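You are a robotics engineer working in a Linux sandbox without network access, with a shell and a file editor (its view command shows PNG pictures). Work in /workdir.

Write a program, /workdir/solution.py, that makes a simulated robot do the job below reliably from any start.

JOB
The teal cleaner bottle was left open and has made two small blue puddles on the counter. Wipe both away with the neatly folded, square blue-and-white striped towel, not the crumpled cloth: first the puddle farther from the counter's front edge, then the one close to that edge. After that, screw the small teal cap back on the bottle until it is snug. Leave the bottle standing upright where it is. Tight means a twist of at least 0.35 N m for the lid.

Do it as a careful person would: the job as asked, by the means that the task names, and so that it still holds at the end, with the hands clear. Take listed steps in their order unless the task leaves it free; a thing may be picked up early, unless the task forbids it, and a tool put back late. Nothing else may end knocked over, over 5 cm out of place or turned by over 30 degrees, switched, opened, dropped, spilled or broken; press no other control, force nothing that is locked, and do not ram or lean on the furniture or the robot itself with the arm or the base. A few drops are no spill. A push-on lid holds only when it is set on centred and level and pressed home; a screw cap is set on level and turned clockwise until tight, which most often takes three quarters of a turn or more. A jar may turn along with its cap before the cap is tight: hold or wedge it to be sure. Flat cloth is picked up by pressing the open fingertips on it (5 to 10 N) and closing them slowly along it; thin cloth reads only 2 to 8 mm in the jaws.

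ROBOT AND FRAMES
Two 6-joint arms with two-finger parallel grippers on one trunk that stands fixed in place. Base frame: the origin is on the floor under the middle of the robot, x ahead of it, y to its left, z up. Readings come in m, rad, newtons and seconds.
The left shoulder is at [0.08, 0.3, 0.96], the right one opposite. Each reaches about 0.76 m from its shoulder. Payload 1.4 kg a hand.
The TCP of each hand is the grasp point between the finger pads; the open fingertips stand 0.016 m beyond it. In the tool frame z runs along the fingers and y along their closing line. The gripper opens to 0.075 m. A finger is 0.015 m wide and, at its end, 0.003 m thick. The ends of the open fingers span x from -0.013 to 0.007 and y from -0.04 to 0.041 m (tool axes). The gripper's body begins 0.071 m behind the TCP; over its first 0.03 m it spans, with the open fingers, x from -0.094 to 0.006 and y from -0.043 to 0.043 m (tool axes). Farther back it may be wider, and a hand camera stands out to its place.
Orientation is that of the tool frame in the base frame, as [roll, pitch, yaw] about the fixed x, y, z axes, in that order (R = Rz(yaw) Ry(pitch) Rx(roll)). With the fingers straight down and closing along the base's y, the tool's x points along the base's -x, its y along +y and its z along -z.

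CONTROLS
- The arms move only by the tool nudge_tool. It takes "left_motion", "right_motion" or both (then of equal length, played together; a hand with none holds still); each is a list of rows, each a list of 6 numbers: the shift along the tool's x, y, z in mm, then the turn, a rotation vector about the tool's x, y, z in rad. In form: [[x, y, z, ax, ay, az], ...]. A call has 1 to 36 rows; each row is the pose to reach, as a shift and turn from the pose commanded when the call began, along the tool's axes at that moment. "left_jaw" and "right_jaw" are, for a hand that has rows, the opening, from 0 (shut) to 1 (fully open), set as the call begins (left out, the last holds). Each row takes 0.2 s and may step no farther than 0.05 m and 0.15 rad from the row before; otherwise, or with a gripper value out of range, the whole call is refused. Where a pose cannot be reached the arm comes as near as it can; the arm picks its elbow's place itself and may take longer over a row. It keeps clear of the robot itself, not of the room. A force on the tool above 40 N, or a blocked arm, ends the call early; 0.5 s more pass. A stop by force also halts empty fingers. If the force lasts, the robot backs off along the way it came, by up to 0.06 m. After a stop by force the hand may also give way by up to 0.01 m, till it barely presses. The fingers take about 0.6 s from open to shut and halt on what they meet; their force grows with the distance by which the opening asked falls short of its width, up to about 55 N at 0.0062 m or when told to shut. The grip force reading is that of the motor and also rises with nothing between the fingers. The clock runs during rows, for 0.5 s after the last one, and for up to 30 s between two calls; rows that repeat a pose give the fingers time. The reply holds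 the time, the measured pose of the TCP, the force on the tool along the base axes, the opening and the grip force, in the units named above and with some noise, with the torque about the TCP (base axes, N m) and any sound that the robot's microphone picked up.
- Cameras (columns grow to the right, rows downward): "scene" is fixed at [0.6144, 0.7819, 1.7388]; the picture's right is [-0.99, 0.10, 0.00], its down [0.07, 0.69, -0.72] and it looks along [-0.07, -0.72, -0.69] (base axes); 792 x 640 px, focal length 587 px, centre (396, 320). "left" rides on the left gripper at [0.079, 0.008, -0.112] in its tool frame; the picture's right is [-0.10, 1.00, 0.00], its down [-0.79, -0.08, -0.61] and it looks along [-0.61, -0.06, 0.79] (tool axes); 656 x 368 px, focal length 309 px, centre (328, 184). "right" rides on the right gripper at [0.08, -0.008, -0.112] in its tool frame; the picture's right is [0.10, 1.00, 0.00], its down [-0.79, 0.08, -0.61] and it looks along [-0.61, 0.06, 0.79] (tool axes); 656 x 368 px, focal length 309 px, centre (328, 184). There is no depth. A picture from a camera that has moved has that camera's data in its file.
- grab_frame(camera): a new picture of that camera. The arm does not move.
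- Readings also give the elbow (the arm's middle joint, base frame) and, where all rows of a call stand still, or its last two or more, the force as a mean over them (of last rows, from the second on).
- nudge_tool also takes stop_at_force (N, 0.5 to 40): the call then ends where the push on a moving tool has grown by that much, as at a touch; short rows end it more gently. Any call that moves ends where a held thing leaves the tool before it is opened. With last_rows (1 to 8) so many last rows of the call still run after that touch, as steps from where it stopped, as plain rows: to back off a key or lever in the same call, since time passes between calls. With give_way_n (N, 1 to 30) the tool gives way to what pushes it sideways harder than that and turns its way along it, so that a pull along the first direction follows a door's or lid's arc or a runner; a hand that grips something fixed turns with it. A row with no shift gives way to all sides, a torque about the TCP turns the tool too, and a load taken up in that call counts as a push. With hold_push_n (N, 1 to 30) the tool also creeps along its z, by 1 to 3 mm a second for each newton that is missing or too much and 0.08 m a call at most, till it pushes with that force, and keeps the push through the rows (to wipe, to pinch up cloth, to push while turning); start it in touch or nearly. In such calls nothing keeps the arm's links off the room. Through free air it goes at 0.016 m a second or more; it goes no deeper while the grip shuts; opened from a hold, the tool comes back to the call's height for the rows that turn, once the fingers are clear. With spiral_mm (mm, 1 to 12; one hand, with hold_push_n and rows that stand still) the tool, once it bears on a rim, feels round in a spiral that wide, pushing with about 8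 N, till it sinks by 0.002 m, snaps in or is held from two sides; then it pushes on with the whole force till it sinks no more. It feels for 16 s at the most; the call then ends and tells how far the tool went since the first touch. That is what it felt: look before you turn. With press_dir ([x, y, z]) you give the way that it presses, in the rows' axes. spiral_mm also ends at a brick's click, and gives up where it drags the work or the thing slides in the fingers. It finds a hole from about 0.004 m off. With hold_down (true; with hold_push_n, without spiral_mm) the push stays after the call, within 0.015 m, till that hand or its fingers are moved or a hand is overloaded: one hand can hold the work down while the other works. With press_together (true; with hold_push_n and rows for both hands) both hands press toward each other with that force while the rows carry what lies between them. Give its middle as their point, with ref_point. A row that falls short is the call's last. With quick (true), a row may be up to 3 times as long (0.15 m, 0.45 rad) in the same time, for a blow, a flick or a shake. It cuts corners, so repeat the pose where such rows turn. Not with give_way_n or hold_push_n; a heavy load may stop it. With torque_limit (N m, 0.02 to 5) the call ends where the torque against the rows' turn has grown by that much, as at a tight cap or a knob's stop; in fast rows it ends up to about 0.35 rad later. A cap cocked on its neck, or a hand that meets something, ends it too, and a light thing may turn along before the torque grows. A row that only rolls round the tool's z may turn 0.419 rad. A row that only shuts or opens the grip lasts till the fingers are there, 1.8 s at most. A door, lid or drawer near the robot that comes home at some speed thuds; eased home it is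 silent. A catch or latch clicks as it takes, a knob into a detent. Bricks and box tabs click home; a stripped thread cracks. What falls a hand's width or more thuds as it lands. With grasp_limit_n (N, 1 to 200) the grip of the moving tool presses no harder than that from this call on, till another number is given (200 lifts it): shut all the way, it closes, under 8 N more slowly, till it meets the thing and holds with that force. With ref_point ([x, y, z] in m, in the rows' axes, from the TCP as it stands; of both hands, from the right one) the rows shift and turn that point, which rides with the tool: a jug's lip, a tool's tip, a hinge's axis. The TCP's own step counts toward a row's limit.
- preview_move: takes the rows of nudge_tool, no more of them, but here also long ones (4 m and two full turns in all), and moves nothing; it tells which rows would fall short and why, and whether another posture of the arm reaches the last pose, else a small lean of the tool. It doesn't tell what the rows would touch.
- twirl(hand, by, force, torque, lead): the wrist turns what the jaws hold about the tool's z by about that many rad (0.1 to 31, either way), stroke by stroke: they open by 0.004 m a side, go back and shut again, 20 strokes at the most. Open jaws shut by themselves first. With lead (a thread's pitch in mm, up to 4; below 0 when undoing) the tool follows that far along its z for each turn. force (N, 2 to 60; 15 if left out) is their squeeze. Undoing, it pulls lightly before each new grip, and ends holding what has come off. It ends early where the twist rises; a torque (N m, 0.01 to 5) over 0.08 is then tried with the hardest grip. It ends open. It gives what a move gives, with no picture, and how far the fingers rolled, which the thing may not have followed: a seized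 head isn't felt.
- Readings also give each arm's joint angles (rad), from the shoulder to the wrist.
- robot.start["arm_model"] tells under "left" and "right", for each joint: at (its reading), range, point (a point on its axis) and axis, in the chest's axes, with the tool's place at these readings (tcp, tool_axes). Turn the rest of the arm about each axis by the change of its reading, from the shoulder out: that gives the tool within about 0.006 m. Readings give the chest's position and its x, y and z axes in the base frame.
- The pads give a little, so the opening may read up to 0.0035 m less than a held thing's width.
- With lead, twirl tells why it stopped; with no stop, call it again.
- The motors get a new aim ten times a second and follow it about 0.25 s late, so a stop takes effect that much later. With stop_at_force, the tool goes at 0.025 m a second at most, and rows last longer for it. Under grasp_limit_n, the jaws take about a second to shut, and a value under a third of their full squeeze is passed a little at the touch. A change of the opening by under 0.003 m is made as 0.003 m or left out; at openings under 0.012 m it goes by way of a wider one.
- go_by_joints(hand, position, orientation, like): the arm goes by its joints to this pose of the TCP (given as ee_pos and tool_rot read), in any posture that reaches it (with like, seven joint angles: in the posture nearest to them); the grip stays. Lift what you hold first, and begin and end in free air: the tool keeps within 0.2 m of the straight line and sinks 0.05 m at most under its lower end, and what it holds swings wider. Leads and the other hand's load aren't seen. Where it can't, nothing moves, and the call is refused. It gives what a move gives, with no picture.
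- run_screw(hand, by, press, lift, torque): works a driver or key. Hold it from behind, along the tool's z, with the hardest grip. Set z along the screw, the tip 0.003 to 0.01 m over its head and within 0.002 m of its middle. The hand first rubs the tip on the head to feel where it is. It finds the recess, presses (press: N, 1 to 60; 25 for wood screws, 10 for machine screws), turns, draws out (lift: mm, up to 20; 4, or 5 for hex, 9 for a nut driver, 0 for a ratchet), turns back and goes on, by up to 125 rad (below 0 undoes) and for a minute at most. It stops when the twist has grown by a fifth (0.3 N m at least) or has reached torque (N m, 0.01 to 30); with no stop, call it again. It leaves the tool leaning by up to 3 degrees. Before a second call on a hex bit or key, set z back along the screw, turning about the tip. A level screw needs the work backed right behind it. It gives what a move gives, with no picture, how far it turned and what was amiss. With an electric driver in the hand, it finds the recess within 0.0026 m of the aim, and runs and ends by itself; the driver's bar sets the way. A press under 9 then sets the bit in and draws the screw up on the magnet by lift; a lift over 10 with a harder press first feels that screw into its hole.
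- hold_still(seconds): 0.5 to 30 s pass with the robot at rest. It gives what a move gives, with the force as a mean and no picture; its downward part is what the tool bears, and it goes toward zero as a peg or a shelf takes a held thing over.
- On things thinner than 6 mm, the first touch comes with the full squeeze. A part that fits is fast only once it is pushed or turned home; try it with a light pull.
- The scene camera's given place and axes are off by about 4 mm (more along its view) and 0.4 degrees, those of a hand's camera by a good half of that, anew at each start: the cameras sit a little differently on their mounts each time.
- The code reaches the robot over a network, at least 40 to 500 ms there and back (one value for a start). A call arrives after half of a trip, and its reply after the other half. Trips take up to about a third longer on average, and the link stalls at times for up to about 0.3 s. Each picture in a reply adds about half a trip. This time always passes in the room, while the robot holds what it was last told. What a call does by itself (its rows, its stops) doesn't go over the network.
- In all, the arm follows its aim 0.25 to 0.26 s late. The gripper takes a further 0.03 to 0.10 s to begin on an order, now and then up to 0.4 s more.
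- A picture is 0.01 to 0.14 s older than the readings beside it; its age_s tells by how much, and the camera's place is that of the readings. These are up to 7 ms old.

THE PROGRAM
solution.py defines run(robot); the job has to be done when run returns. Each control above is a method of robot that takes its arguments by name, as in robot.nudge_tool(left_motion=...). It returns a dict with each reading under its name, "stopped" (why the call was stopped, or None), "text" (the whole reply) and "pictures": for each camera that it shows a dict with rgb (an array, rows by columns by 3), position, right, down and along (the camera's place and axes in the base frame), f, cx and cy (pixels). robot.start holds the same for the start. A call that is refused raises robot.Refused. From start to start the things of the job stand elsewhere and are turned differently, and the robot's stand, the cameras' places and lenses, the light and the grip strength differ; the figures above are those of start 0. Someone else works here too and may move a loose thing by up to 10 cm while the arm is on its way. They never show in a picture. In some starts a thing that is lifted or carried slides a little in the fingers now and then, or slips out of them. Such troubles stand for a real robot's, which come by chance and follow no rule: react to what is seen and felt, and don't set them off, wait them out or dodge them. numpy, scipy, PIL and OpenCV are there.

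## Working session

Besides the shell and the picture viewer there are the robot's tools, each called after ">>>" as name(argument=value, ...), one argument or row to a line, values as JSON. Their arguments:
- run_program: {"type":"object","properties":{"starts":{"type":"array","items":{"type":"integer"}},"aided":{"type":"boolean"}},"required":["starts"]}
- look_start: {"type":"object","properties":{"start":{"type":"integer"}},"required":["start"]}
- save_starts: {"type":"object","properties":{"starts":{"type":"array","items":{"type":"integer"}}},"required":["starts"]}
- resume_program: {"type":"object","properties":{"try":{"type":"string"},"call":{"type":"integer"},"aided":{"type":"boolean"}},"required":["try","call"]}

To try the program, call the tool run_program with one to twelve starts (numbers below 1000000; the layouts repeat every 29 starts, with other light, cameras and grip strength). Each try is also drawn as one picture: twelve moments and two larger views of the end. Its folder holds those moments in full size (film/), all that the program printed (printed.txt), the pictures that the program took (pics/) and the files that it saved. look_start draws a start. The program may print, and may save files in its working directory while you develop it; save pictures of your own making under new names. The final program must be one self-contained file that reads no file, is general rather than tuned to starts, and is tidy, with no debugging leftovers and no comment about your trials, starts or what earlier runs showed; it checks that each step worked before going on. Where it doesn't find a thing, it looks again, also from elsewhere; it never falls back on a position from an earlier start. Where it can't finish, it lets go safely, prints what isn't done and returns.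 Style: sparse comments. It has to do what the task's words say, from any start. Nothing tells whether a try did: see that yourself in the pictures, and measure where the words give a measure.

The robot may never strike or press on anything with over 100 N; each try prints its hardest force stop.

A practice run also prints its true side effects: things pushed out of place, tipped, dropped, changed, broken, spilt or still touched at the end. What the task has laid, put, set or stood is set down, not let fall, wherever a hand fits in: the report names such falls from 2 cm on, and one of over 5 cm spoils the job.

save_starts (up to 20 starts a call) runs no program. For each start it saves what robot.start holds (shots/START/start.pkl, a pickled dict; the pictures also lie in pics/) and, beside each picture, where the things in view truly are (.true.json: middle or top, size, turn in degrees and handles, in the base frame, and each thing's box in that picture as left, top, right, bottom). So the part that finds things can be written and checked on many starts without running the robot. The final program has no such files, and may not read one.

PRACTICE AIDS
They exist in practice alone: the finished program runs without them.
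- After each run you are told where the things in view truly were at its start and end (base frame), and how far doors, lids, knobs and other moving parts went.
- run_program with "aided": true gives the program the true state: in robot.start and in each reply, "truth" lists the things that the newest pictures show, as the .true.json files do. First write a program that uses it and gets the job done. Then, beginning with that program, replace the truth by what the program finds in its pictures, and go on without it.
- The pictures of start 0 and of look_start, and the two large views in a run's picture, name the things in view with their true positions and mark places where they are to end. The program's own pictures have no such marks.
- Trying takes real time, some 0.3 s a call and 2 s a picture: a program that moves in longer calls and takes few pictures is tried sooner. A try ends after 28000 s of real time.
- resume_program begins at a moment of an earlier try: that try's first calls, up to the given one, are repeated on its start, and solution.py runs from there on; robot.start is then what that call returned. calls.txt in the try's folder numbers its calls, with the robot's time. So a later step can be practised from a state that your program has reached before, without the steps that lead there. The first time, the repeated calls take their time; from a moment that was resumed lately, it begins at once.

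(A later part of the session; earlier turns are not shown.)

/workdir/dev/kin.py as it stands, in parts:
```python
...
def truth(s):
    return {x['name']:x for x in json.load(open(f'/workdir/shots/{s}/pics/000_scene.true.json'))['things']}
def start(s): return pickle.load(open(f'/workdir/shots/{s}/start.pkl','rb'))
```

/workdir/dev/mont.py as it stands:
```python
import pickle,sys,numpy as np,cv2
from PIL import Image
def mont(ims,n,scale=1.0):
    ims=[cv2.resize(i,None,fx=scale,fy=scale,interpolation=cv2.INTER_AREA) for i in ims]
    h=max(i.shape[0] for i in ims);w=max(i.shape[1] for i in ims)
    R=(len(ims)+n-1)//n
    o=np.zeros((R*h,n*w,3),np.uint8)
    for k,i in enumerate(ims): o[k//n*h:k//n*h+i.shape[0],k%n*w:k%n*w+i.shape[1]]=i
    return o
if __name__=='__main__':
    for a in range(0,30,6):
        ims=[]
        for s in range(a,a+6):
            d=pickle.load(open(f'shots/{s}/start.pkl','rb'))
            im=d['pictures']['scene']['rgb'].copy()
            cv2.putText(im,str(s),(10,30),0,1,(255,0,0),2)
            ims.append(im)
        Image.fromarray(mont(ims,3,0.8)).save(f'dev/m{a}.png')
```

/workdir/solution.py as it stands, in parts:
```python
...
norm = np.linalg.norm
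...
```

```bash
cd /workdir/dev; cat p4_things.py; cat dbg.py; cat mk.sh; cat rp.py; cat kin.py
```

```text
def bottle_mesh():
    z = np.unique(np.r_[BOTTLE_PROFILE[:, 0], np.arange(0.014, NECK_TOP, 0.008)].round(4))
    a, b, n = (np.interp(z, BOTTLE_PROFILE[:, 0], column)[:, None] for column in BOTTLE_PROFILE.T[1:])
    angle = np.linspace(0, 2 * np.pi, 48, endpoint=False)
    r = (np.abs(np.cos(angle)) ** n + np.abs(np.sin(angle)) ** n) ** (-1 / n)
    mesh = np.stack([a * r * np.cos(angle), b * r * np.sin(angle), z[:, None] + 0 * r], -1)
    mesh = np.concatenate([mesh[:1] * [0.95, 0.95, 1], mesh, mesh[-1:] * [0.97, 0.97, 1]])
    return mesh, unit(np.cross(np.roll(mesh, -1, 1) - np.roll(mesh, 1, 1), np.gradient(mesh, axis=0)))


BOTTLE_MESH, BOTTLE_NORMALS = bottle_mesh()


def bottle_shape(view, near, capped=False):
    """The bottle's outline as a function of foot and yaw, for poses near the given one; labels are left out."""
    facing = np.sum(((view.pos - near[:3]) @ rot(UP * near[3]) - BOTTLE_MESH) * BOTTLE_NORMALS, -1)
    i, j = np.nonzero(facing * np.roll(facing, -1, 1) < 0)
    k, m = np.nonzero(facing[:-1, ::2] * facing[1:, ::2] < 0)
    a, b = (np.r_[i, k], np.r_[j, 2 * m]), (np.r_[i, k + 1], np.r_[(j + 1) % facing.shape[1], 2 * m])
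    t = (facing[a] / (facing[a] - facing[b]))[:, None]
    points, normals = (M[a] * (1 - t) + M[b] * t for M in (BOTTLE_MESH, BOTTLE_NORMALS))
    label = (np.abs(points[:, 0]) < 0.04) & (points[:, 2] > 0.012) & (points[:, 2] < 0.115)
    keep = ~label & (points[:, 2] < 0.222)
    top, radius = (SEATED + CAP_H / 2, CAP_R) if capped else (0.0, NECK_R)

    def shape(x):
        R = rot(UP * (x[3] if len(x) > 3 else near[3]))
        at = x[:3] + points[keep] @ R.T
        uv = view.project(at)
        rim = outline(view, x[:3] + (NECK_TOP + top - 0.01) * UP, UP, radius, 0.01, {"top": 0.9})
        return np.vstack([uv, rim[0][::2]]), np.vstack([unit(view.project(at + 1e-4 * normals[keep] @ R.T) - uv), rim[1][::2]])

    return shape


def fit_bottle(view, guess, reach, yaws, capped=False):
    """The bottle's foot and yaw, and the share of its outline that the picture bears out."""
    rough = []
    for yaw in yaws:
        score, foot = search_outline(view, bottle_shape(view, np.r_[guess, yaw], capped), guess, reach)
        rough.append((score, np.r_[foot, yaw]))
    best = (0.0, None)
    for score, x in sorted(rough, key=lambda item: -item[0])[:5]:
        for _ in range(3):
            x, share = fit_outline(view, bottle_shape(view, x, capped), x, np.array([0.03, 0.03, 0.004, 0.3]),
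                                   prior=np.r_[x[:2], COUNTER, x[3]])
        if share > best[0]:
            best = (share, x)
    return best[::-1]


def teal_patches(view):
    mask = cv2.morphologyEx((view.teal & (view.hidden == 0)).astype(np.uint8), cv2.MORPH_OPEN, np.ones((3, 3)))
    _, _, stats, centres = cv2.connectedComponentsWithStats(mask)
    return [(stats[k, cv2.CC_STAT_AREA], centres[k]) for k in 1 + np.argsort(-stats[1:, cv2.CC_STAT_AREA])]


def within_reach(p):
    return 0.25 < p[0] < 0.85 and abs(p[1]) < 0.6


def find_bottle(view):
    for area, centre in teal_patches(view)[:3]:
        middle = view.on_level(centre, COUNTER + 0.14)
        if within_reach(middle) and area * (norm(middle - view.pos) / view.f) ** 2 > 0.0025:
            pose, share = fit_bottle(view, middle - 0.14 * UP, 0.07, rad(np.arange(0, 180, 15)))
            if share > 0.35:
                return pose
    return None


def hide_bottle(view, pose):
    mesh = (pose[:3] + BOTTLE_MESH @ rot(UP * pose[3]).T)
    for rings in (mesh[:-7], mesh[-8:]):
        view.hide(rings.reshape(-1, 3), grow=3)


def find_cap(view):
    """The cap on the counter, and whether its outline is sure or only a piece of it shows."""
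    piece = None
    for area, centre in teal_patches(view)[:8]:
        guess = view.on_level(centre, COUNTER + CAP_H / 2)
        if within_reach(guess) and 1e-4 < area * (norm(guess - view.pos) / view.f) ** 2 < 3e-3:
            place = locate(view, cap_shape(view, STANDING_CAP), guess, 0.025)
            if place is not None:
                return view.on_level(view.project(place), guess[2]), True
            piece = guess if piece is None else piece
    return piece, False


class Plan:
    """The counter from above at one height, with its colour taken as white."""

    CELL = 0.002
    X, Y = np.arange(0.2, 0.9, CELL), np.arange(-0.55, 0.65, CELL)

    def __init__(self, view, z=COUNTER):
        self.view = view
        self.points = np.stack(np.meshgrid(self.X, self.Y, [z], indexing="ij"), -1)[:, :, 0]
        uv = view.project(self.points).astype(np.float32)
        image = cv2.GaussianBlur(cv2.remap(view.img, uv, None, cv2.INTER_LINEAR), (0, 0), 0.8)
        self.seen = view.inside(uv) & (cv2.remap(view.hidden, uv, None, cv2.INTER_NEAREST) == 0)
        pixels = image[self.seen & (self.points[..., 0] > 0.5)]
        if len(pixels) < 500:
            pixels = image.reshape(-1, 3)
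        low, high = np.percentile(pixels.min(1), [40, 80])
        image /= np.median(pixels[(pixels.min(1) >= low) & (pixels.min(1) <= high)], 0) + 1
        self.r, self.g, self.b = image.transpose(2, 0, 1)
        self.blue = (self.b - self.r) / (self.b + self.r + 0.05)
        navy = (self.blue > 0.22) & (self.g < 0.78 * self.b) & (self.b > 0.25) & self.seen
        self.cloth = cv2.morphologyEx(navy.astype(np.uint8), cv2.MORPH_CLOSE, disc(5))

    def edge(self):
        """The x of the counter's front edge."""
        pale = cv2.GaussianBlur(np.minimum(self.b, 1) + 2 * np.minimum(self.blue, 0), (0, 0), 1.0)
        seen = self.seen[6:] & self.seen[:-6]
        step = np.clip(pale[6:] - pale[:-6], -0.2, 0.2) * seen
        x = self.X[3:-3]
        score = step.sum(1) / np.maximum(seen.sum(1), 100) * (x < 0.62)
        if score.max() < 0.06:
            return None
        deepest = x[score > max(0.05, 0.45 * score.max())].max()
        peak = (x > deepest - 0.02) * np.maximum(score, 0) ** 4
        found = peak @ x / peak.sum()
        # From the front, it is the lower rim of the slab that stands out.
        return found + max(found - self.view.pos[0], 0) * SLAB / (self.view.pos[2] - COUNTER)

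    def towel(self, edge):
        """The middle of the striped square and the heading of its stripes."""
        seen = (self.seen & (self.points[..., 0] > edge)).astype(np.float32)
        evidence = seen * (2.0 * self.cloth - 1).astype(np.float32)
        u, v = np.mgrid[-75:76, -75:76] * self.CELL
        best = (0.0,)
        for yaw in rad(np.arange(0, 90, 3)):
            reach = np.maximum(np.abs(u * np.cos(yaw) + v * np.sin(yaw)), np.abs(v * np.cos(yaw) - u * np.sin(yaw)))
            inner = (reach < TOWEL_SIDE / 2).astype(np.float32)
            kernel = inner - ((reach > TOWEL_SIDE / 2 + 0.006) & (reach < TOWEL_SIDE / 2 + 0.03))
            total = cv2.filter2D(seen, -1, np.abs(kernel), borderType=cv2.BORDER_CONSTANT)
            score = cv2.filter2D(evidence, -1, kernel, borderType=cv2.BORDER_CONSTANT) / (total + 1000)
            score[cv2.filter2D(seen, -1, inner, borderType=cv2.BORDER_CONSTANT) < 0.45 * inner.sum()] = 0
            if score.max() > best[0]:
                best = (score.max(), self.points.reshape(-1, 3)[score.argmax()], yaw)
        if best[0] < 0.6:
            return None
        score, middle, yaw = best
        core = (norm(self.points - middle, axis=-1) < 0.065) & (cv2.erode(seen, disc(3)) > 0)
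        gx, gy = np.gradient(self.blue)
        stripes = (gy[core] - 1j * gx[core]) ** 2
        if abs(stripes.sum()) < 0.6 * np.abs(stripes).sum():
            return None
        along = np.angle(stripes.sum()) / 2
        return middle[:2], along + wrap(yaw - along, np.pi / 2)

    def wet(self):
        pale_blue = (self.blue > 0.09) & (self.g > 0.74 * self.b) & (self.g < 0.97 * self.b) & (self.b > 0.45)
        teal = ((self.g > 0.9 * self.b) & (self.r < 0.62 * self.g)).astype(np.uint8)
        mask = pale_blue & self.seen & (cv2.dilate(self.cloth | teal, disc(7)) == 0)
        return cv2.morphologyEx(mask.astype(np.uint8), cv2.MORPH_OPEN, disc(1))

    def puddles(self, edge):
        """The middles of the blue patches on the counter's front part, the largest first."""
        mask = cv2.morphologyEx(self.wet(), cv2.MORPH_CLOSE, disc(4))
        mask[(self.X < edge + 0.005) | (self.X > edge + 0.33)] = 0
        _, labels, stats, _ = cv2.connectedComponentsWithStats(mask)
        areas = stats[:, cv2.CC_STAT_AREA] * self.CELL ** 2
        bare = (np.abs(self.blue) < 0.08) & (self.b > 0.45)
        found = []
        for k in np.argsort(-areas):
            if k and 6e-4 < areas[k] < 6e-3:
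                patch = (labels == k).astype(np.uint8)
                around = (cv2.dilate(patch, disc(10)) > cv2.dilate(patch, disc(3))) & self.seen
                if bare[around].sum() > 0.8 * around.sum():
                    found.append(self.points[patch > 0].mean(0)[:2])
        return found


# ---- development wrapper ----
import pickle, traceback, time
np.set_printoptions(precision=4, suppress=True, linewidth=200)
LOG = []
class Spy:
    def __init__(s, robot):
        s._r = robot; s.start = robot.start; s.Refused = robot.Refused; LOG.append(robot.start)
    def __getattr__(s, name):
        def f(**k):
            o = getattr(s._r, name)(**k); o2 = dict(o); o2['call'] = (name, k); LOG.append(o2)
            if o.get('stopped'): print(f'  <{len(LOG)-1}> STOP', o['stopped'])
            for l in o['text'].split('\n'):
                if l and not l.startswith(('left_', 'right_', 'time', 'chest', 'taken', 'stopped', 'stops so', 'truth')) and 'joints allow' not in l: print(f'  <{len(LOG)-1}> TEXT', l[:200])
            return o
        return f
def TR(name):
    for o in LOG[::-1]:
        for x in o.get('truth', []):
            if x['name'] == name: return x
def say(*a):
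    s = ''
    if 'truth' in LOG[-1]:
        b, c = TR('cleaner bottle'), TR('lid')
        s = f"| B {b['centre']} {b['yaw']} {b['tilt']} C {c['centre']} {c['yaw']} {c['tilt']}"
    print(f'<{len(LOG)-1}>', *a, s)
_run = run
def run(robot):
    try: _run(Spy(robot))
    finally:
        for o in LOG:
            for p in o.get('pictures', {}).values():
                if o is not LOG[0]: p['png'] = cv2.imencode('.png', p.pop('rgb'))[1]
        pickle.dump(LOG, open('log.pkl', 'wb'))
#!/bin/bash
cd /workdir/dev; cat p1_base.py p2_view.py p3_hand.py "$@" > ../solution.py; python3 -m py_compile ../solution.py
# replay helper: views with corrected camera from a log
import pickle,sys,glob,time
from PIL import Image
exec(open('/workdir/dev/p1_base.py').read()+open('/workdir/dev/p2_view.py').read()+open('/workdir/dev/p3_hand.py').read()+open('/workdir/dev/p4_things.py').read())
from mont import mont
np.set_printoptions(precision=4,suppress=True,linewidth=200)
def load(r):
    L=pickle.load(open(glob.glob(f'/workdir/runs/{r}*')[0]+'/log.pkl','rb'))
    for o in L:
        for p in o.get('pictures',{}).values():
            if 'png' in p: p['rgb']=cv2.imdecode(p.pop('png'),1)
    return L
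class FL:
    def __init__(s,r): s.reading=r
def views(L,side,offsets=None,model=None):
    link=FL(model or L[0]);h=Hand(link,side)
    if offsets is not None: h.offsets=rad(np.array(offsets,float))
    for i,o in enumerate(L):
        if side+'_ee_pos' in o: link.reading=o
        if side in o.get('pictures',{}): yield i,h,h.look(o['pictures'][side])
def draw(v,uvs,S=4,W=80):
    c=np.vstack(uvs).mean(0).astype(int);im=np.pad(v.rgb,((W*2,W*2),(W*2,W*2),(0,0)))[c[1]+W:c[1]+3*W,c[0]+W:c[0]+3*W]
    im=cv2.resize((255*(im/255)**0.7).astype(np.uint8),None,fx=S,fy=S,interpolation=cv2.INTER_CUBIC)
    for uv in uvs:
        for p in uv: cv2.circle(im,tuple(np.round((p-c+W+0.5)*S-0.5).astype(int).tolist()),1,(255,0,0),-1)
    return im
import numpy as np, pickle, json
from scipy.spatial.transform import Rotation as Rot
class Arm:
    def __init__(s,m,chest=np.array([0,0,0.96])):
        k=[0,1,3,4,5,6]
        s.at=np.array(m['at'])[k]; s.ax=np.array(m['axis'])[k]; s.ax/=np.linalg.norm(s.ax,axis=1)[:,None]
        s.pt=np.array(m['point'])[k]+chest; s.rng=np.array(m['range'])[k]
        s.p0=np.array(m['tcp'])+chest; s.R0=Rot.from_matrix(np.array(m['tool_axes']).T).as_matrix()
    def fk(s,q,full=False):
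        R=np.eye(3);t=np.zeros(3);A=[];P=[]
        Rs=Rot.from_rotvec(s.ax*(q-s.at)[:,None]).as_matrix()
        for i in range(6):
            A.append(R@s.ax[i]);P.append(R@s.pt[i]+t)
            t=t+R@(s.pt[i]-Rs[i]@s.pt[i]);R=R@Rs[i]
        p=R@s.p0+t
        if full: return p,R@s.R0,np.array(A),np.array(P)
        return p,R@s.R0
    def ik(s,p,R,q0=None,it=60):
        q=s.at.copy() if q0 is None else q0.copy()
        for _ in range(it):
            pp,RR,A,P=s.fk(q,True)
            e=np.r_[p-pp,0.2*Rot.from_matrix(R@RR.T).as_rotvec()]
            if np.linalg.norm(e)<1e-4:break
            J=np.vstack([np.cross(A,pp-P).T,0.2*A.T])
            dq=np.linalg.solve(J.T@J+1e-4*np.eye(6),J.T@e)
            dq*=min(1,0.4/np.abs(dq).max())
            q=np.clip(q+dq,s.rng[:,0],s.rng[:,1])
        return q,np.linalg.norm(e)
def tool(yaw,pitch,roll=0):
    z=np.array([np.cos(yaw)*np.cos(pitch),np.sin(yaw)*np.cos(pitch),-np.sin(pitch)])
    y=np.array([-np.sin(yaw),np.cos(yaw),0]);x=np.cross(y,z)
    return np.c_[x,y,z]@Rot.from_rotvec([0,0,roll]).as_matrix()
def truth(s):
    return {x['name']:x for x in json.load(open(f'/workdir/shots/{s}/pics/000_scene.true.json'))['things']}
def start(s): return pickle.load(open(f'/workdir/shots/{s}/start.pkl','rb'))
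```

```bash
cd /workdir/dev; cat e4.py; echo ------; cat e5.py; echo ------; cat e6.py; echo ------; cat e7.py
```

```text
def run(robot):
    link=Link(robot);h=Hand(link,'right');mm=lambda v:np.round(np.array(v)*1e3,1)
    h.look(robot.start['pictures']['right'],True);say('off',np.degrees(h.offsets))
    B=np.r_[TR('cleaner bottle')['centre'][:2],1.148];C=np.array(TR('lid')['centre'])
    h.anchor(np.array([0.30,-0.3,0.9]),aim(0,rad(90)))
    h.move(np.array([0.28,-0.3,1.02]))
    P=rad(12);yaw=rad(0)
    h.swing(C+[-0.10,0,0.12],aim(0,rad(45)));v=h.look(level=True);say('off',np.degrees(h.offsets))
    c=locate(v,cap_shape(v,STANDING_CAP),C,0.03);say('cap',c)
    h.swing(c+[-0.03,0,0.08],aim(0,rad(35)));v=h.look(level=True)
    c=locate(v,cap_shape(v,STANDING_CAP),C,0.03);say('cap',c,np.degrees(h.offsets))
    R=aim(yaw,P);h.move(c+[-0.01,0,0.05],R);v=h.look(level=True);say('cap',locate(v,cap_shape(v,STANDING_CAP),C,0.03),np.degrees(h.offsets))
    g=c+[0,0,0.003];h.move(g+[0,0,0.004],R,step=0.01);h.settle(g,R,upright=0.0015);say('at',mm(h.pose()[0]-g))
    say(h.grip(0,25));h.move(g+[-0.005,0,0.08],step=0.015)
    def held(v):
        p,R=h.pose();sh=cap_shape(v,HELD_CAP);v.hidden[:]=0;s,x=search_outline(v,sh,p,0.015);y,q=fit_outline(v,sh,np.r_[x,0,0],np.r_[[0.02]*3,0.1,0.1])
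        say('held',mm(R.T@(y[:3]-p)),'tilt',np.degrees(y[3:]),q,'at',y[:3]);return R.T@(y[:3]-p)
    held(h.look(level=True))
    psi=np.arctan2(B[1]+0.3,B[0]-0.06)
    h.move(np.array([C[0]-0.05,C[1],1.22]));R=aim(psi,P)
    h.move(B+[0,0,0.06],R)
    for d in(0.6,-0.6,0):
        R=aim(psi+d,P);h.move(B+[0,0,0.035],R);h.settle(B+[0,0,0.033],R,flat=0.003,tries=3)
        v=h.look(level=True);t=held(v);n=locate(v,neck_shape(v),B,0.025);say('neck',n,np.degrees(h.offsets))
    for z in(0.022,0.018):
        h.settle(n+[0,0,z],R,t,flat=0.0007,upright=0.002)
        v=h.look();t=held(v);n2=locate(v,neck_shape(v),n,0.006);say('neck',n2);n=n if n2 is None else n2
    for k in range(9):
        p,Rn=h.pose();e=n-p-Rn@t
        h.shift(np.r_[e[:2]*(k<2),-0.004]);p,Rn=h.pose();h.look();say('down',mm(p+Rn@t-n),h.get('ft_force'))
    h.link.picture('scene')
    p,Rn=h.pose();z=(p+Rn@t)[2]
    def stroke(a0,a1,push,**k):
        qs=[];q=h.angles()
        for a in np.linspace(a0,a1,int(abs(a1-a0)/0.09)+2):
            R=aim(a,P);q=h.solve(np.r_[n[:2],z]-R@t,R,q);qs.append(h.load(q,push))
        return h.send(h.spaced(qs),**k)
    a0=psi
    for k in range(7):
        s=stroke(a0,psi-0.6,2,torque_limit=0.5);v=h.look();p,R=h.pose();say('stroke',k,np.degrees(np.arctan2(R[1,2],R[0,2])),mm(p+R@t-n),h.get('ft_force'),h.get('ft_torque'))
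        if s: break
        stroke(psi-0.6,psi-0.6,0);h.grip(0.062);a0=psi+0.6;h.look();say('open')
        stroke(psi-0.6,a0,0);h.settle(np.r_[n[:2],z],aim(a0,P),t,upright=0.002);v=h.look();say('back',locate(v,cap_shape(v,STANDING_CAP),np.r_[n[:2],z],0.01,0.2))
        h.grip(0,45);say('shut',h.get('grip_width'))
    h.link.picture('scene');h.grip(0.07);p,R=h.pose();h.move(p-0.08*heading(np.arctan2(R[1,2],R[0,2])));h.look();h.link.picture('scene');say('end')
------
def run(robot):
    print(robot.start.keys())
    robot.start.setdefault('arm_model',MODEL)
    link=Link(robot);h=Hand(link,'right');mm=lambda v:np.round(np.array(v)*1e3,1)
    h.offsets=rad([-0.41,0.12,0.12,4.73,0,3.0])
    n=np.array([0.550,-0.191,1.1615]);P=rad(10);psi=0.21
    t=np.array([0.003,0,-0.003])*[-1,1,1]
    h.anchor(*h.pose())
    def yaw(): R=h.pose()[1];return np.arctan2(R[1,2],R[0,2])
    def stroke(a0,a1,push,c,t,**k):
        qs=[];q=h.angles()
        for a in np.linspace(a0,a1,int(abs(a1-a0)/0.09)+2):
            R=aim(a,P);q=h.solve(c-R@t,R,q);qs.append(h.load(q,push))
        return h.send(h.spaced(qs),**k)
    a=yaw()
    for k in range(8):
        stroke(a,psi+0.6,0,n,t);R=aim(psi+0.6,P)
        h.settle(n,R,t,upright=0.002);v=h.look();c=locate(v,cap_shape(v,{"top":0.9,"side":(0.1,0.85)}),n,0.01,0.2);say('back',c,mm(h.pose()[0]+h.pose()[1]@t-n))
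        h.grip(0,45);say('shut',h.get('grip_width'))
        a=psi+0.6;s=None
        for j in range(4):
            s=stroke(a,a-0.3,4,n,t,torque_limit=0.5);a-=0.3;h.look();p,R=h.pose()
            say('stroke',k,j,np.degrees([a,yaw()]),mm(p+R@t-n),h.get('ft_force'),h.get('ft_torque'),h.get('grip_width'))
            if s: break
        if s: break
        stroke(a,a,0,n,t);h.grip(0.062);h.look();say('open')
    h.link.picture('scene');h.grip(0.07);p,R=h.pose();h.move(p-0.08*heading(yaw()));h.look();h.link.picture('scene');say('end')
------
def run(robot):
    link=Link(robot);h=Hand(link,'right');l=Hand(link,'left');mm=lambda v:np.round(np.array(v)*1e3,1)
    h.offsets=rad([-0.41,0.12,0.12,4.73,0,3.0])
    n=np.array([0.550,-0.196,1.1615]);P=rad(10);psi=0.21
    t=np.array([-0.003,0,-0.003])
    h.anchor(*h.pose())
    def yaw(): R=h.pose()[1];return np.arctan2(R[1,2],R[0,2])
    def stroke(a0,a1,push,c,t,**k):
        qs=[];q=h.angles()
        for a in np.linspace(a0,a1,int(abs(a1-a0)/0.09)+2):
            R=aim(a,P);q=h.solve(c-R@t,R,q);qs.append(h.load(q,push))
        return h.send(h.spaced(qs),**k)
    stroke(yaw(),psi+0.7,0,n,t)
    l.look(level=True);say('loff',np.degrees(l.offsets))
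    l.anchor(np.array([0.30,0.3,0.9]),aim(0,rad(90)));l.move(np.array([0.28,0.3,1.02]))
    B=np.r_[TR('cleaner bottle')['centre'][:2],1.0];a=rad(TR('cleaner bottle')['yaw']);u=heading(a)
    l.swing(B-0.24*u+[0,0,0.08],aim(a,rad(30)));l.look(level=True);say('loff',np.degrees(l.offsets))
    R=aim(a,rad(15))
    l.move(B-0.18*u+[0,0,0.05],aim(a,rad(5)));v=l.look(level=True);say('loff',np.degrees(l.offsets))
    c=locate(v,cap_shape(v,{"top":0.9,"side":(0.1,0.85)}),np.r_[B[:2],1.156],0.03,0.2);say('cap from left',c)
    l.move(B-0.10*u+[0,0,0.01],R);l.settle(B-0.10*u+[0,0,0.01],R);v=l.look(level=True);say('loff',np.degrees(l.offsets))
    row=[]
    for z in(0.98,1.0,1.02):
        s=np.linspace(-0.08,0.08,321);w=heading(a+np.pi/2);uv=v.project(np.r_[B[:2],z]+s[:,None]*w);m=s[v.sample(v.teal,uv)>0.5]
        if len(m): row.append((m.min()+m.max())/2);say('lateral',z,m.min(),m.max())
    B=B+w*np.median(row)
    l.move(B-0.07*u);l.settle(B-0.07*u,R);l.look();say('pre')
    l.move(B-0.0*u,step=0.012);l.look();say('in',mm(l.pose()[0]-B))
    say('lgrip',l.grip(0,20));l.look();link.picture('scene');say('gripped',mm(l.pose()[0]-B))
    top=False
    for k in range(6):
        R=aim(psi+0.7,P)
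        v=h.look();c=locate(v,cap_shape(v,{"top":0.9,"side":(0.1,0.85)}),n,0.01,0.2);n=n if c is None else c
        h.settle(n,R,t,upright=0.002);say('back',c,mm(h.pose()[0]+h.pose()[1]@t-n))
        h.grip(0,45);say('shut',h.get('grip_width'))
        a=psi+0.7;s=None
        for j in range(7):
            s=stroke(a,a-0.15,2,n,t);a-=0.15;h.look();p,R=h.pose()
            say('stroke',k,j,np.degrees([a,yaw()-a]),mm(p+R@t-n),h.get('ft_force'),h.get('ft_torque'),l.get('ft_torque'),h.get('grip_width'),l.get('grip_width'))
            if s or yaw()-a>rad(9): top=True;break
        if top: break
        stroke(a,a,0,n,t);h.grip(0.062);say('open');stroke(a,psi+0.7,0,n,t)
    link.picture('scene');stroke(yaw(),yaw(),0,n,t);h.grip(0.07);p,R=h.pose();h.move(p-0.08*heading(yaw()));h.look();l.grip(0.075);l.move(B-0.1*u);l.look();link.picture('scene');say('end')
------
def run(robot):
    link=Link(robot);h=Hand(link,'right');mm=lambda v:np.round(np.array(v)*1e3,1)
    h.offsets=rad([-0.41,0.12,0.12,4.73,0,3.0])
    P=rad(10)
    h.anchor(*h.pose())
    def yaw(): R=h.pose()[1];return np.arctan2(R[1,2],R[0,2])
    def pitch(): R=h.pose()[1];return -np.degrees(np.arcsin(R[2,2]))
    p0=h.pose()[0];a0=yaw();q0=h.solve(p0,aim(a0,P))
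    W=0
    for k in range(16):
        W=0.7*(k+1);h.send(h.spaced([h.load(q0,-W)]*3));h.look();d=h.pose()[0]-p0;say('lift',W,mm(d),pitch(),h.get('ft_force'),h.get('ft_torque'),h.get('grip_width'))
        if d[2]>0.008:break
    def carry(pa,aa,pb,ab):
        qs=[];q=h.angles()
        for s in np.linspace(0,1,16):
            s=0.5-0.5*np.cos(np.pi*s);q=h.solve(pa+(pb-pa)*s,aim(aa+(ab-aa)*s,P),q);qs.append(h.load(q,-W))
        for i in range(0,16,4):
            h.send(h.spaced(qs[i:i+4]));h.look();say('carry',mm(h.pose()[0]-p0),np.degrees(yaw()),pitch(),h.get('ft_force'))
        return q
    W-=0.7;up=np.array([0,0,0.008])
    p1=p0+[0,0.12,0];q=carry(p0+up,a0,p1+up,a0+1.1);q=h.solve(p1,aim(a0+1.1,P))
    for w in np.linspace(W,-1,5):
        h.send(h.spaced([h.load(q,-w)]*3));h.look();say('down',w,mm(h.pose()[0]-p1),pitch(),h.get('ft_force'))
    link.picture('scene')
    for w in np.linspace(0,W,4):
        h.send(h.spaced([h.load(q,-w)]*3))
    carry(p1+up,a0+1.1,p0+up,a0+0.1);q=h.solve(p0,aim(a0+0.1,P))
    for w in np.linspace(W,-1,5):
        h.send(h.spaced([h.load(q,-w)]*3));h.look();say('down',w,mm(h.pose()[0]-p0),pitch(),h.get('ft_force'))
    h.send(h.spaced([q]*2));h.grip(0.07);h.look();say('open');p,R=h.pose();h.move(p-0.08*heading(yaw()));h.look();link.picture('scene');say('end')
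```

```bash
cd /workdir/dev; cat e2.py | head -120; echo -----; cat t5.py; cat mont.py; cat pm.py; ls ../runs; ls ../runs/005*/
```

```text
def run(robot):
    b=Bot(robot)
    try:
        h='left'
        b.move(h,b.cmd[h][0]+[-0.05,0,0.0])
        b.move(h,[0.35,0.3,1.0])
        b.jmove(h,[0.52,0.3,1.05],tool(0,D(50)))
        R=tool(0,D(48))
        b.jmove(h,[0.665,0.35,0.985],R)
        b.move(h,[0.665,0.35,0.97],step=0.005)
        for z in(0.96,0.955,0.95,0.945,0.94,0.935): b.move(h,[0.665,0.35,z],step=0.0025,hold=2)
        b.pic('left');b.pic('scene')
        b.move(h,[0.635,0.18,0.935],step=0.012);b.pic('scene')
        b.move(h,[0.635,0.08,0.935],step=0.012);b.pic('scene')
        b.move(h,[0.635,0.35,0.935],step=0.012);b.pic('scene')
        b.move(h,[0.535,0.35,0.935],step=0.012);b.pic('scene')
        b.move(h,[0.535,0.15,0.935],step=0.012);b.pic('scene')
        b.move(h,[0.665,0.35,0.935],step=0.012);b.pic('scene')
        b.move(h,[0.64,0.35,1.0],step=0.012)
        b.jmove(h,[0.4,0.4,1.05],tool(0.3,D(60)));b.pic('scene')
        h='right'
        o=b.move(h,b.cmd[h][0]+[-0.08,0,0.0])
        o=b.move(h,[0.30,-0.3,1.02]);
        b.jmove(h,[0.47,-0.03,1.05],tool(0,D(50)));b.pic('right')
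        b.jmove(h,[0.51,-0.03,1.0],tool(0,D(35)));b.pic('right')
        b.jmove(h,[0.52,-0.03,0.98],tool(0,D(12)));b.pic('right')
        b.move(h,[0.55,-0.03,0.97]);b.pic('right')
        for z in(0.95,0.94,0.935,0.93,0.925,0.92): b.move(h,[0.55,-0.03,z],step=0.005,hold=2)
        b.pic('scene')
        b.move(h,[0.55,-0.03,0.932],hold=2)
        b.move(h,hold=8,jaw=0,grasp_limit_n=25);b.pic('right')
        b.move(h,[0.54,-0.03,1.0],step=0.015);b.pic('right')
        b.move(h,[0.50,-0.05,1.22]);b.pic('right')
        b.move(h,[0.58,-0.23,1.22],tool(0.13,D(12)));b.pic('right')
        b.move(h,[0.644,-0.222,1.21],step=0.01);b.pic('right')
        b.move(h,[0.644,-0.222,1.195],step=0.01);b.pic('right');b.pic('scene')
    finally: b.save()
-----
from rp import *
from kin import start,truth
from multiprocessing import Pool
def one(s):
    S=start(s);T=truth(s);link=FL(S);v=View(S['pictures']['scene']);t=time.time()
    b=find_bottle(v);t1=time.time()-t;tb=T['cleaner bottle'];out=f'{s} '
    if b is None: out+='NO BOTTLE '
    else:
        _,sh=fit_outline(v,bottle_shape(v,b),b,np.array([0.03,0.03,0.004,0.3]))
        out+=f"bottle {np.round((b[:3]-np.r_[tb['centre'][:2],0.914])*1e3)} yaw {np.degrees(wrap(b[3]-rad(tb['yaw']),np.pi)):.1f} sh {sh:.2f} ";hide_bottle(v,b)
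    c,sure=find_cap(v);tw=np.array(T['folded tea towel']['centre'][:2])
    out+=f"| cap {None if c is None else np.round((c[:2]-tw-[-0.13,-0.38])*1e3)} {sure} "
    for side in('left','right'): Hand(link,side).cover(v)
    P=Plan(v);e=P.edge();out+=f"| edge {None if e is None else round((e-tw[0]+0.223)*1e3)} "
    w=Plan(v,COUNTER+TOWEL_H/2).towel(e);out+=f"| towel {None if w is None else (np.round((w[0]-tw)*1e3),round(np.degrees(w[1])))} "
    out+=f"| pud {[np.round((p-tw)*1e3).tolist() for p in P.puddles(e)]} t {t1:.1f} {time.time()-t:.1f}"
    im=np.clip(np.stack([P.r,P.g,P.b],-1)*200,0,255).astype(np.uint8);im[~P.seen]//=2;im[P.wet()>0]=(255,0,0);im[P.cloth>0,1]=200
    return out,im[::-1,::-1]
R=Pool(2).map(one,range(40))
for o,_ in R: print(o)
Image.fromarray(mont([i for _,i in R],5,0.62)).save('v.png')
import pickle,sys,numpy as np,cv2
from PIL import Image
def mont(ims,n,scale=1.0):
    ims=[cv2.resize(i,None,fx=scale,fy=scale,interpolation=cv2.INTER_AREA) for i in ims]
    h=max(i.shape[0] for i in ims);w=max(i.shape[1] for i in ims)
    R=(len(ims)+n-1)//n
    o=np.zeros((R*h,n*w,3),np.uint8)
    for k,i in enumerate(ims): o[k//n*h:k//n*h+i.shape[0],k%n*w:k%n*w+i.shape[1]]=i
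    return o
if __name__=='__main__':
    for a in range(0,30,6):
        ims=[]
        for s in range(a,a+6):
            d=pickle.load(open(f'shots/{s}/start.pkl','rb'))
            im=d['pictures']['scene']['rgb'].copy()
            cv2.putText(im,str(s),(10,30),0,1,(255,0,0),2)
            ims.append(im)
        Image.fromarray(mont(ims,3,0.8)).save(f'dev/m{a}.png')
import sys,glob,numpy as np,cv2
from PIL import Image
from mont import mont
# pm.py run cam cols scale [first last]
run=glob.glob(f'/workdir/runs/{sys.argv[1]}*')[0]
fs=sorted(glob.glob(f'{run}/pics/*{sys.argv[2]}*.png'))
if len(sys.argv)>5: fs=[f for f in fs if int(sys.argv[5])<=int(f.split('/')[-1].split('_')[0])<=int(sys.argv[6])]
ims=[]
for f in fs:
    im=np.array(Image.open(f).convert('RGB'));cv2.putText(im,f.split('/')[-1][:-4],(5,25),0,0.8,(255,0,0),2);ims.append(im)
Image.fromarray(mont(ims,int(sys.argv[3]),float(sys.argv[4]))).save('/workdir/dev/v.png')
003_start1
004_start1
005_start30
006_start12
007_start12
008_start5
009_start5
010_start5
011_start5
calls.txt
film
film.png
log.pkl
pics
printed.txt
solution.py
```

View /workdir/start0/pics/000_scene.png

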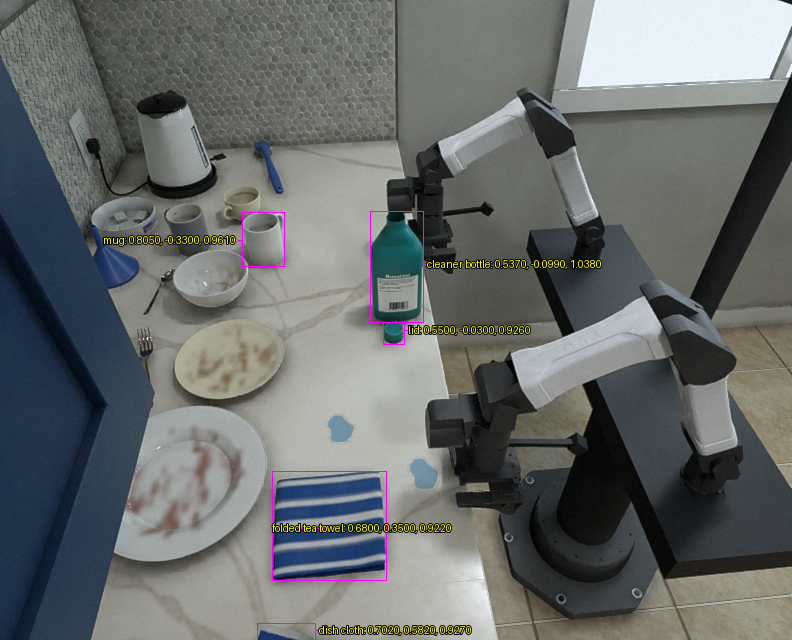

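```bash
cd /workdir/dev; cat ../runs/005*/printed.txt | cut -c1-260 | head -70; python3 - <<'E'
from kin import *
for s in range(29):
    T=truth(s);S=start(s)
    g=lambda n:np.round(T[n]['centre'][:2],3).tolist() if n in T else None
    b=T['cleaner bottle'];tw=np.array(T['folded tea towel']['centre'][:2])
    B=np.array(b['centre'][:2])
    print(s,'towel',tw.round(3),'cap',(tw+[-0.13,-0.38]).round(3),'bottle',B.round(3),'yaw',b['yaw'],'dL',round(np.linalg.norm(B-[0.08,0.3]),3),'psiL',round(np.degrees(np.arctan2(B[1]-0.3,B[0]-0.06))),'dR',round(np.linalg.norm(B-[0.08,-0.3]),3),'L0',np.round(S['left_ee_pos'],2),'cam',np.round(S['pictures']['scene']['position'],2))
E
```

```text
[1]  t=1.1 p=[0.3505 0.3005 0.8849] dp=[ 1.1  0.2 -0.3] dR=[-0.1  0.6  0.1] F=[5.5, -0.8, 0.4] T=[0.01, 0.05, 0.04] w=0.0749 g=0.1 stop=None
[2]  t=2.6 p=[0.3467 0.2988 0.996 ] dp=[-3.3 -1.2 -4. ] dR=[-0.1  0.9 -0.1] F=[-3.1, 0.9, -3.4] T=[0.02, -0.06, -0.03] w=0.0749 g=0.1 stop=None
[3]  t=4.5 p=[0.5171 0.2992 1.0522] dp=[-2.9 -0.8  2.2] dR=[ 0.2  0.5 -0.2] F=[-7.4, 0.8, -4.0] T=[0.01, 0.08, -0.02] w=0.0749 g=0.0 stop=None
[4]  t=6.3 p=[0.6662 0.3513 0.9959] dp=[ 1.2  1.3 10.9] dR=[-0.1 -1.5  0.2] F=[-8.9, -0.4, -1.8] T=[0.01, -0.04, 0.07] w=0.0749 g=0.0 stop=None
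[5]  t=7.6 p=[0.6629 0.3513 0.9611] dp=[-2.1  1.3 -8.9] dR=[-0.2  1.5  0.4] F=[14.6, 1.6, 3.5] T=[-0.02, 0.16, 0.06] w=0.0749 g=0.1 stop=None
[6]  t=9.7 p=[0.6677 0.3519 0.96  ] dp=[2.7 1.9 0. ] dR=[-0.1 -0.4  0.3] F=[10.8, 0.5, 3.2] T=[0.01, 0.1, 0.07] w=0.0749 g=0.0 stop=None
[7]  t=11.5 p=[0.6678 0.3511 0.9595] dp=[2.8 1.1 4.5] dR=[ 0.  -0.9  0.3] F=[8.2, 1.1, 4.6] T=[0.04, 0.08, 0.02] w=0.0749 g=0.1 stop=None
[8]  t=13.2 p=[0.6689 0.3515 0.9591] dp=[3.9 1.5 9.1] dR=[ 0.1 -1.4  0.3] F=[7.8, 0.4, 3.9] T=[0.08, 0.12, 0.03] w=0.0749 g=0.0 stop=None
[9]  t=14.9 p=[0.6706 0.3518 0.9589] dp=[ 5.6  1.8 13.9] dR=[ 0.2 -2.   0.3] F=[2.6, 0.3, 3.4] T=[0.06, 0.07, 0.07] w=0.0749 g=0.2 stop=None
[10]  t=16.7 p=[0.6729 0.3525 0.9582] dp=[ 7.9  2.5 18.2] dR=[ 0.3 -3.   0.2] F=[7.3, 0.6, 6.2] T=[0.11, 0.13, 0.03] w=0.0749 g=0.1 stop=None
[11]  t=18.2 p=[0.6746 0.3523 0.958 ] dp=[ 9.6  2.3 23. ] dR=[ 0.4 -3.8  0.3] F=[4.7, 0.2, 5.1] T=[0.06, 0.08, 0.07] w=0.0749 g=0.1 stop=None
[14]  t=22.6 p=[0.649  0.192  0.9565] dp=[14.  12.  21.5] dR=[ 1.3 -4.9  1.5] F=[-4.3, 1.6, 2.3] T=[0.26, -0.05, -0.02] w=0.0749 g=0.0 stop=None
[16]  t=25.5 p=[0.6441 0.0882 0.9572] dp=[ 9.1  8.2 22.2] dR=[ 0.2 -3.6  1. ] F=[-10.5, 6.9, -0.8] T=[0.17, -0.11, -0.01] w=0.0749 g=0.2 stop=None
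[18]  t=31.2 p=[0.6444 0.3426 0.9576] dp=[ 9.4 -7.4 22.6] dR=[-0.4 -4.3 -0.8] F=[-10.4, -1.4, 1.0] T=[0.05, -0.08, 0.06] w=0.0749 g=0.1 stop=None
[20]  t=34.1 p=[0.556  0.3511 0.9577] dp=[21.   1.1 22.7] dR=[ 1.  -6.1 -0.5] F=[6.8, -0.8, 3.6] T=[0.11, 0.02, -0.04] w=0.0749 g=0.1 stop=None
[22]  t=38.6 p=[0.5461 0.1584 0.9563] dp=[11.1  8.4 21.3] dR=[ 0.5 -4.4  1.1] F=[-5.6, 3.9, 1.8] T=[0.15, -0.07, -0.04] w=0.0749 g=0.2 stop=None
[24]  t=43.8 p=[0.6719 0.3445 0.9577] dp=[ 6.9 -5.5 22.7] dR=[-0.2 -3.6 -0.2] F=[-14.2, -2.2, -0.6] T=[0.07, -0.06, 0.09] w=0.0749 g=0.1 stop=None
[26]  t=46.1 p=[0.6409 0.3491 0.9887] dp=[  0.9  -0.9 -11.3] dR=[-0.5  0.8  0.1] F=[-1.3, 0.7, -2.7] T=[0.0, -0.14, 0.01] w=0.0749 g=0.0 stop=None
[27]  t=48.2 p=[0.4065 0.402  1.0495] dp=[ 6.5  2.  -0.5] dR=[ 0.  -0.3 -0.4] F=[-1.0, 0.3, 1.2] T=[-0.02, -0.04, -0.06] w=0.0749 g=0.1 stop=None
[29]  t=49.9 p=[ 0.317  -0.3011  0.8835] dp=[-0.3 -1.2 -1.4] dR=[-0.1  0.5  0. ] F=[5.9, 0.1, 0.0] T=[0.0, 0.03, -0.03] w=0.0749 g=0.0 stop=None
[30]  t=51.6 p=[ 0.2972 -0.3014  1.0159] dp=[-2.8 -1.4 -4.1] dR=[-0.   0.7 -0.1] F=[0.0, 1.5, -2.5] T=[0.01, -0.03, -0.03] w=0.0749 g=0.1 stop=None
[31]  t=54.4 p=[ 0.4681 -0.0322  1.0513] dp=[-1.8 -2.2  1.3] dR=[0.2 0.3 0.4] F=[-7.1, -6.8, -5.5] T=[0.04, 0.0, 0.06] w=0.0749 g=0.0 stop=None
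[33]  t=56.1 p=[ 0.5117 -0.0266  0.994 ] dp=[ 1.7  3.4 -6. ] dR=[-0.2  0.6  0.2] F=[6.4, 5.7, 1.8] T=[0.0, 0.09, 0.02] w=0.0749 g=0.0 stop=None
[35]  t=57.9 p=[ 0.5219 -0.029   0.974 ] dp=[ 1.9  1.  -6. ] dR=[-0.1  0.6  0.1] F=[3.5, 3.4, 0.5] T=[0.01, 0.13, 0.04] w=0.0749 g=0.0 stop=None
[37]  t=59.4 p=[ 0.5463 -0.0309  0.9714] dp=[-3.7 -0.9  1.4] dR=[0.1 0.2 0.1] F=[-4.5, -3.0, 1.5] T=[-0.01, 0.04, -0.03] w=0.0749 g=0.3 stop=None
[39]  t=61.9 p=[ 0.5496 -0.0292  0.9574] dp=[-0.4  0.8  7.4] dR=[ 0.6 -0.4 -0.1] F=[0.3, 0.5, 1.7] T=[-0.02, 0.05, -0.04] w=0.0749 g=0.0 stop=None
[40]  t=63.6 p=[ 0.5494 -0.0297  0.9463] dp=[-0.6  0.3  6.3] dR=[ 0.6 -0.5 -0.1] F=[-1.1, -0.6, 2.4] T=[-0.01, 0.03, -0.02] w=0.0749 g=0.1 stop=None
[41]  t=65.0 p=[ 0.549  -0.0297  0.9407] dp=[-1.   0.3  5.7] dR=[ 0.5 -0.3 -0.1] F=[-0.6, -0.1, 1.9] T=[-0.05, 0.1, 0.01] w=0.0749 g=0.1 stop=None
[42]  t=66.5 p=[ 0.5491 -0.0289  0.936 ] dp=[-0.9  1.1  6. ] dR=[ 0.6 -0.5 -0.1] F=[0.9, 0.6, 3.0] T=[-0.01, 0.06, -0.02] w=0.0749 g=0.0 stop=None
[43]  t=68.0 p=[ 0.5498 -0.0295  0.9318] dp=[-0.2  0.5  6.8] dR=[ 0.6 -0.4 -0.1] F=[-0.7, -0.9, 1.5] T=[0.0, 0.04, -0.03] w=0.0749 g=0.1 stop=None
[44]  t=69.5 p=[ 0.5502 -0.0288  0.9268] dp=[0.2 1.2 6.8] dR=[ 0.5 -0.4 -0. ] F=[-0.2, -0.8, 2.2] T=[-0.01, 0.07, -0.02] w=0.0749 g=0.1 stop=None
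[46]  t=71.2 p=[ 0.5494 -0.0291  0.9256] dp=[-0.6  0.9 -6.4] dR=[ 0.2  0.1 -0. ] F=[1.4, 0.9, -1.8] T=[0.08, -0.06, -0.02] w=0.0749 g=0.1 stop=None
[47]  t=75.5 p=[ 0.5489 -0.0295  0.9258] dp=[-1.1  0.5 -6.2] dR=[-0.2  0.2  0. ] F=[-0.1, 0.8, -0.3] T=[0.01, -0.06, 0.03] w=0.0394 g=26.4 stop=None
[49]  t=77.7 p=[ 0.5405 -0.0317  0.9895] dp=[  0.5  -1.7 -10.5] dR=[-0.6  0.6  0.2] F=[-0.3, -2.0, -2.1] T=[0.05, -0.1, 0.09] w=0.0394 g=26.5 stop=None
[51]  t=80.3 p=[ 0.5005 -0.051   1.2188] dp=[ 0.5 -1.  -1.2] dR=[ 0.  -0.3  0.2] F=[-4.5, -4.4, -5.1] T=[0.07, -0.08, 0.02] w=0.0394 g=25.5 stop=None
[53]  t=82.8 p=[ 0.5768 -0.2298  1.2254] dp=[-3.2  0.2  5.4] dR=[ 0.3 -0.4 -0.1] F=[-0.8, 0.0, -1.5] T=[0.05, -0.02, -0.05] w=0.0394 g=25.8 stop=None
[55]  t=85.3 p=[ 0.6419 -0.2219  1.2113] dp=[-2.1  0.1  1.3] dR=[ 0.3 -0.2 -0.1] F=[-6.5, -1.2, -4.6] T=[0.01, -0.07, -0.09] w=0.0394 g=26.3 stop=None
[57]  t=86.8 p=[ 0.6464 -0.2217  1.1836] dp=[  2.4   0.3 -11.4] dR=[ 0.1  1.6 -0.1] F=[5.2, 2.0, 3.4] T=[0.03, 0.09, -0.04] w=0.0394 g=25.6 stop=None
0 towel [0.68 0.35] cap [ 0.55 -0.03] bottle [ 0.537 -0.099] yaw 0.0 dL 0.607 psiL -40 dR 0.499 L0 [0.4  0.3  0.89] cam [0.61 0.78 1.74]
1 towel [0.68 0.35] cap [ 0.55 -0.03] bottle [ 0.644 -0.222] yaw 52.0 dL 0.768 psiL -42 dR 0.569 L0 [0.4  0.3  0.89] cam [ 0.15 -0.63  1.61]
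2 towel [0.68 0.3 ] cap [ 0.55 -0.08] bottle [ 0.543 -0.16 ] yaw -169.0 dL 0.653 psiL -44 dR 0.484 L0 [0.4  0.3  0.89] cam [ 0.25 -0.52  1.8 ]
3 towel [0.53 0.25] cap [ 0.4  -0.13] bottle [ 0.532 -0.206] yaw -30.0 dL 0.678 psiL -47 dR 0.462 L0 [0.31 0.3  1.03] cam [ 0.31 -0.78  1.73]
4 towel [0.53 0.25] cap [ 0.4  -0.13] bottle [ 0.617 -0.27 ] yaw 69.0 dL 0.783 psiL -46 dR 0.538 L0 [0.31 0.3  1.03] cam [ 0.05 -0.66  1.76]
5 towel [0.68 0.3 ] cap [ 0.55 -0.08] bottle [ 0.564 -0.193] yaw 2.0 dL 0.691 psiL -44 dR 0.496 L0 [0.4  0.3  0.89] cam [1.13 0.05 1.83]
6 towel [0.68 0.3 ] cap [ 0.55 -0.08] bottle [ 0.694 -0.213] yaw 54.0 dL 0.8 psiL -39 dR 0.62 L0 [0.4  0.3  0.89] cam [ 0.06 -0.58  1.61]
7 towel [0.68 0.3 ] cap [ 0.55 -0.08] bottle [ 0.557 -0.335] yaw -9.0 dL 0.794 psiL -52 dR 0.478 L0 [0.4  0.3  0.89] cam [ 0.52 -0.75  1.66]
8 towel [0.53 0.25] cap [ 0.4  -0.13] bottle [ 0.558 -0.273] yaw -18.0 dL 0.746 psiL -49 dR 0.479 L0 [0.31 0.3  1.03] cam [ 0.06 -0.74  1.7 ]
9 towel [0.68 0.35] cap [ 0.55 -0.03] bottle [ 0.673 -0.148] yaw 121.0 dL 0.743 psiL -36 dR 0.612 L0 [0.4  0.3  0.89] cam [ 0.67 -0.57  1.8 ]
10 towel [0.68 0.35] cap [ 0.55 -0.03] bottle [ 0.631 -0.084] yaw -66.0 dL 0.672 psiL -34 dR 0.592 L0 [0.4  0.3  0.89] cam [ 0.85 -0.49  1.82]
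11 towel [0.68 0.25] cap [ 0.55 -0.13] bottle [ 0.551 -0.368] yaw -114.0 dL 0.817 psiL -54 dR 0.476 L0 [0.4  0.3  0.88] cam [ 0.09 -0.47  1.81]
12 towel [0.68 0.3 ] cap [ 0.55 -0.08] bottle [ 0.627 -0.282] yaw 148.0 dL 0.799 psiL -46 dR 0.547 L0 [0.4  0.3  0.89] cam [ 1.05 -0.51  1.64]
13 towel [0.73 0.35] cap [ 0.6  -0.03] bottle [ 0.66  -0.236] yaw -20.0 dL 0.79 psiL -42 dR 0.584 L0 [0.4  0.3  0.88] cam [0.26 0.75 1.72]
14 towel [0.68 0.3 ] cap [ 0.55 -0.08] bottle [ 0.533 -0.304] yaw -158.0 dL 0.755 psiL -52 dR 0.453 L0 [0.4  0.3  0.89] cam [ 0.62 -0.71  1.71]
15 towel [0.68 0.3 ] cap [ 0.55 -0.08] bottle [ 0.541 -0.172] yaw -138.0 dL 0.66 psiL -44 dR 0.478 L0 [0.4  0.3  0.89] cam [ 0.23 -0.57  1.74]
16 towel [0.53 0.25] cap [ 0.4  -0.13] bottle [ 0.527 -0.268] yaw 54.0 dL 0.723 psiL -51 dR 0.448 L0 [0.31 0.3  1.03] cam [0.96 0.12 1.86]
17 towel [0.68 0.25] cap [ 0.55 -0.13] bottle [ 0.679 -0.218] yaw -143.0 dL 0.792 psiL -40 dR 0.605 L0 [0.39 0.3  0.89] cam [0.27 0.54 1.82]
18 towel [0.68 0.3 ] cap [ 0.55 -0.08] bottle [ 0.606 -0.223] yaw -103.0 dL 0.742 psiL -44 dR 0.532 L0 [0.4  0.3  0.89] cam [ 0.64 -0.67  1.69]
19 towel [0.68 0.3 ] cap [ 0.55 -0.08] bottle [ 0.55  -0.199] yaw -82.0 dL 0.685 psiL -46 dR 0.481 L0 [0.39 0.3  0.89] cam [0.65 0.83 1.6 ]
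20 towel [0.68 0.2 ] cap [ 0.55 -0.18] bottle [ 0.587 -0.272] yaw 175.0 dL 0.764 psiL -47 dR 0.508 L0 [0.4  0.3  0.89] cam [0.63 0.55 1.86]
21 towel [0.68 0.3 ] cap [ 0.55 -0.08] bottle [ 0.624 -0.337] yaw 128.0 dL 0.838 psiL -48 dR 0.545 L0 [0.4  0.3  0.89] cam [ 0.08 -0.62  1.63]
22 towel [0.68 0.25] cap [ 0.55 -0.13] bottle [ 0.638 -0.28 ] yaw -82.0 dL 0.805 psiL -45 dR 0.558 L0 [0.4  0.3  0.88] cam [ 0.34 -0.71  1.62]
23 towel [0.68 0.3 ] cap [ 0.55 -0.08] bottle [ 0.588 -0.193] yaw 100.0 dL 0.708 psiL -43 dR 0.519 L0 [0.4  0.3  0.89] cam [ 0.8  -0.44  1.86]
24 towel [0.68 0.3 ] cap [ 0.55 -0.08] bottle [ 0.615 -0.218] yaw -173.0 dL 0.745 psiL -43 dR 0.541 L0 [0.4  0.3  0.89] cam [ 0.34 -0.64  1.71]
25 towel [0.68 0.3 ] cap [ 0.55 -0.08] bottle [ 0.532 -0.243] yaw -114.0 dL 0.707 psiL -49 dR 0.456 L0 [0.4  0.3  0.89] cam [ 0.79 -0.48  1.88]
26 towel [0.68 0.3 ] cap [ 0.55 -0.08] bottle [ 0.646 -0.204] yaw -61.0 dL 0.758 psiL -41 dR 0.574 L0 [0.4  0.3  0.89] cam [ 0.24 -0.65  1.65]
27 towel [0.68 0.3 ] cap [ 0.55 -0.08] bottle [ 0.648 -0.251] yaw 69.0 dL 0.791 psiL -43 dR 0.57 L0 [0.4  0.3  0.89] cam [ 0.13 -0.51  1.74]
28 towel [0.68 0.35] cap [ 0.55 -0.03] bottle [ 0.644 -0.054] yaw -94.0 dL 0.666 psiL -31 dR 0.615 L0 [0.4  0.3  0.89] cam [ 0.15 -0.5   1.76]
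```

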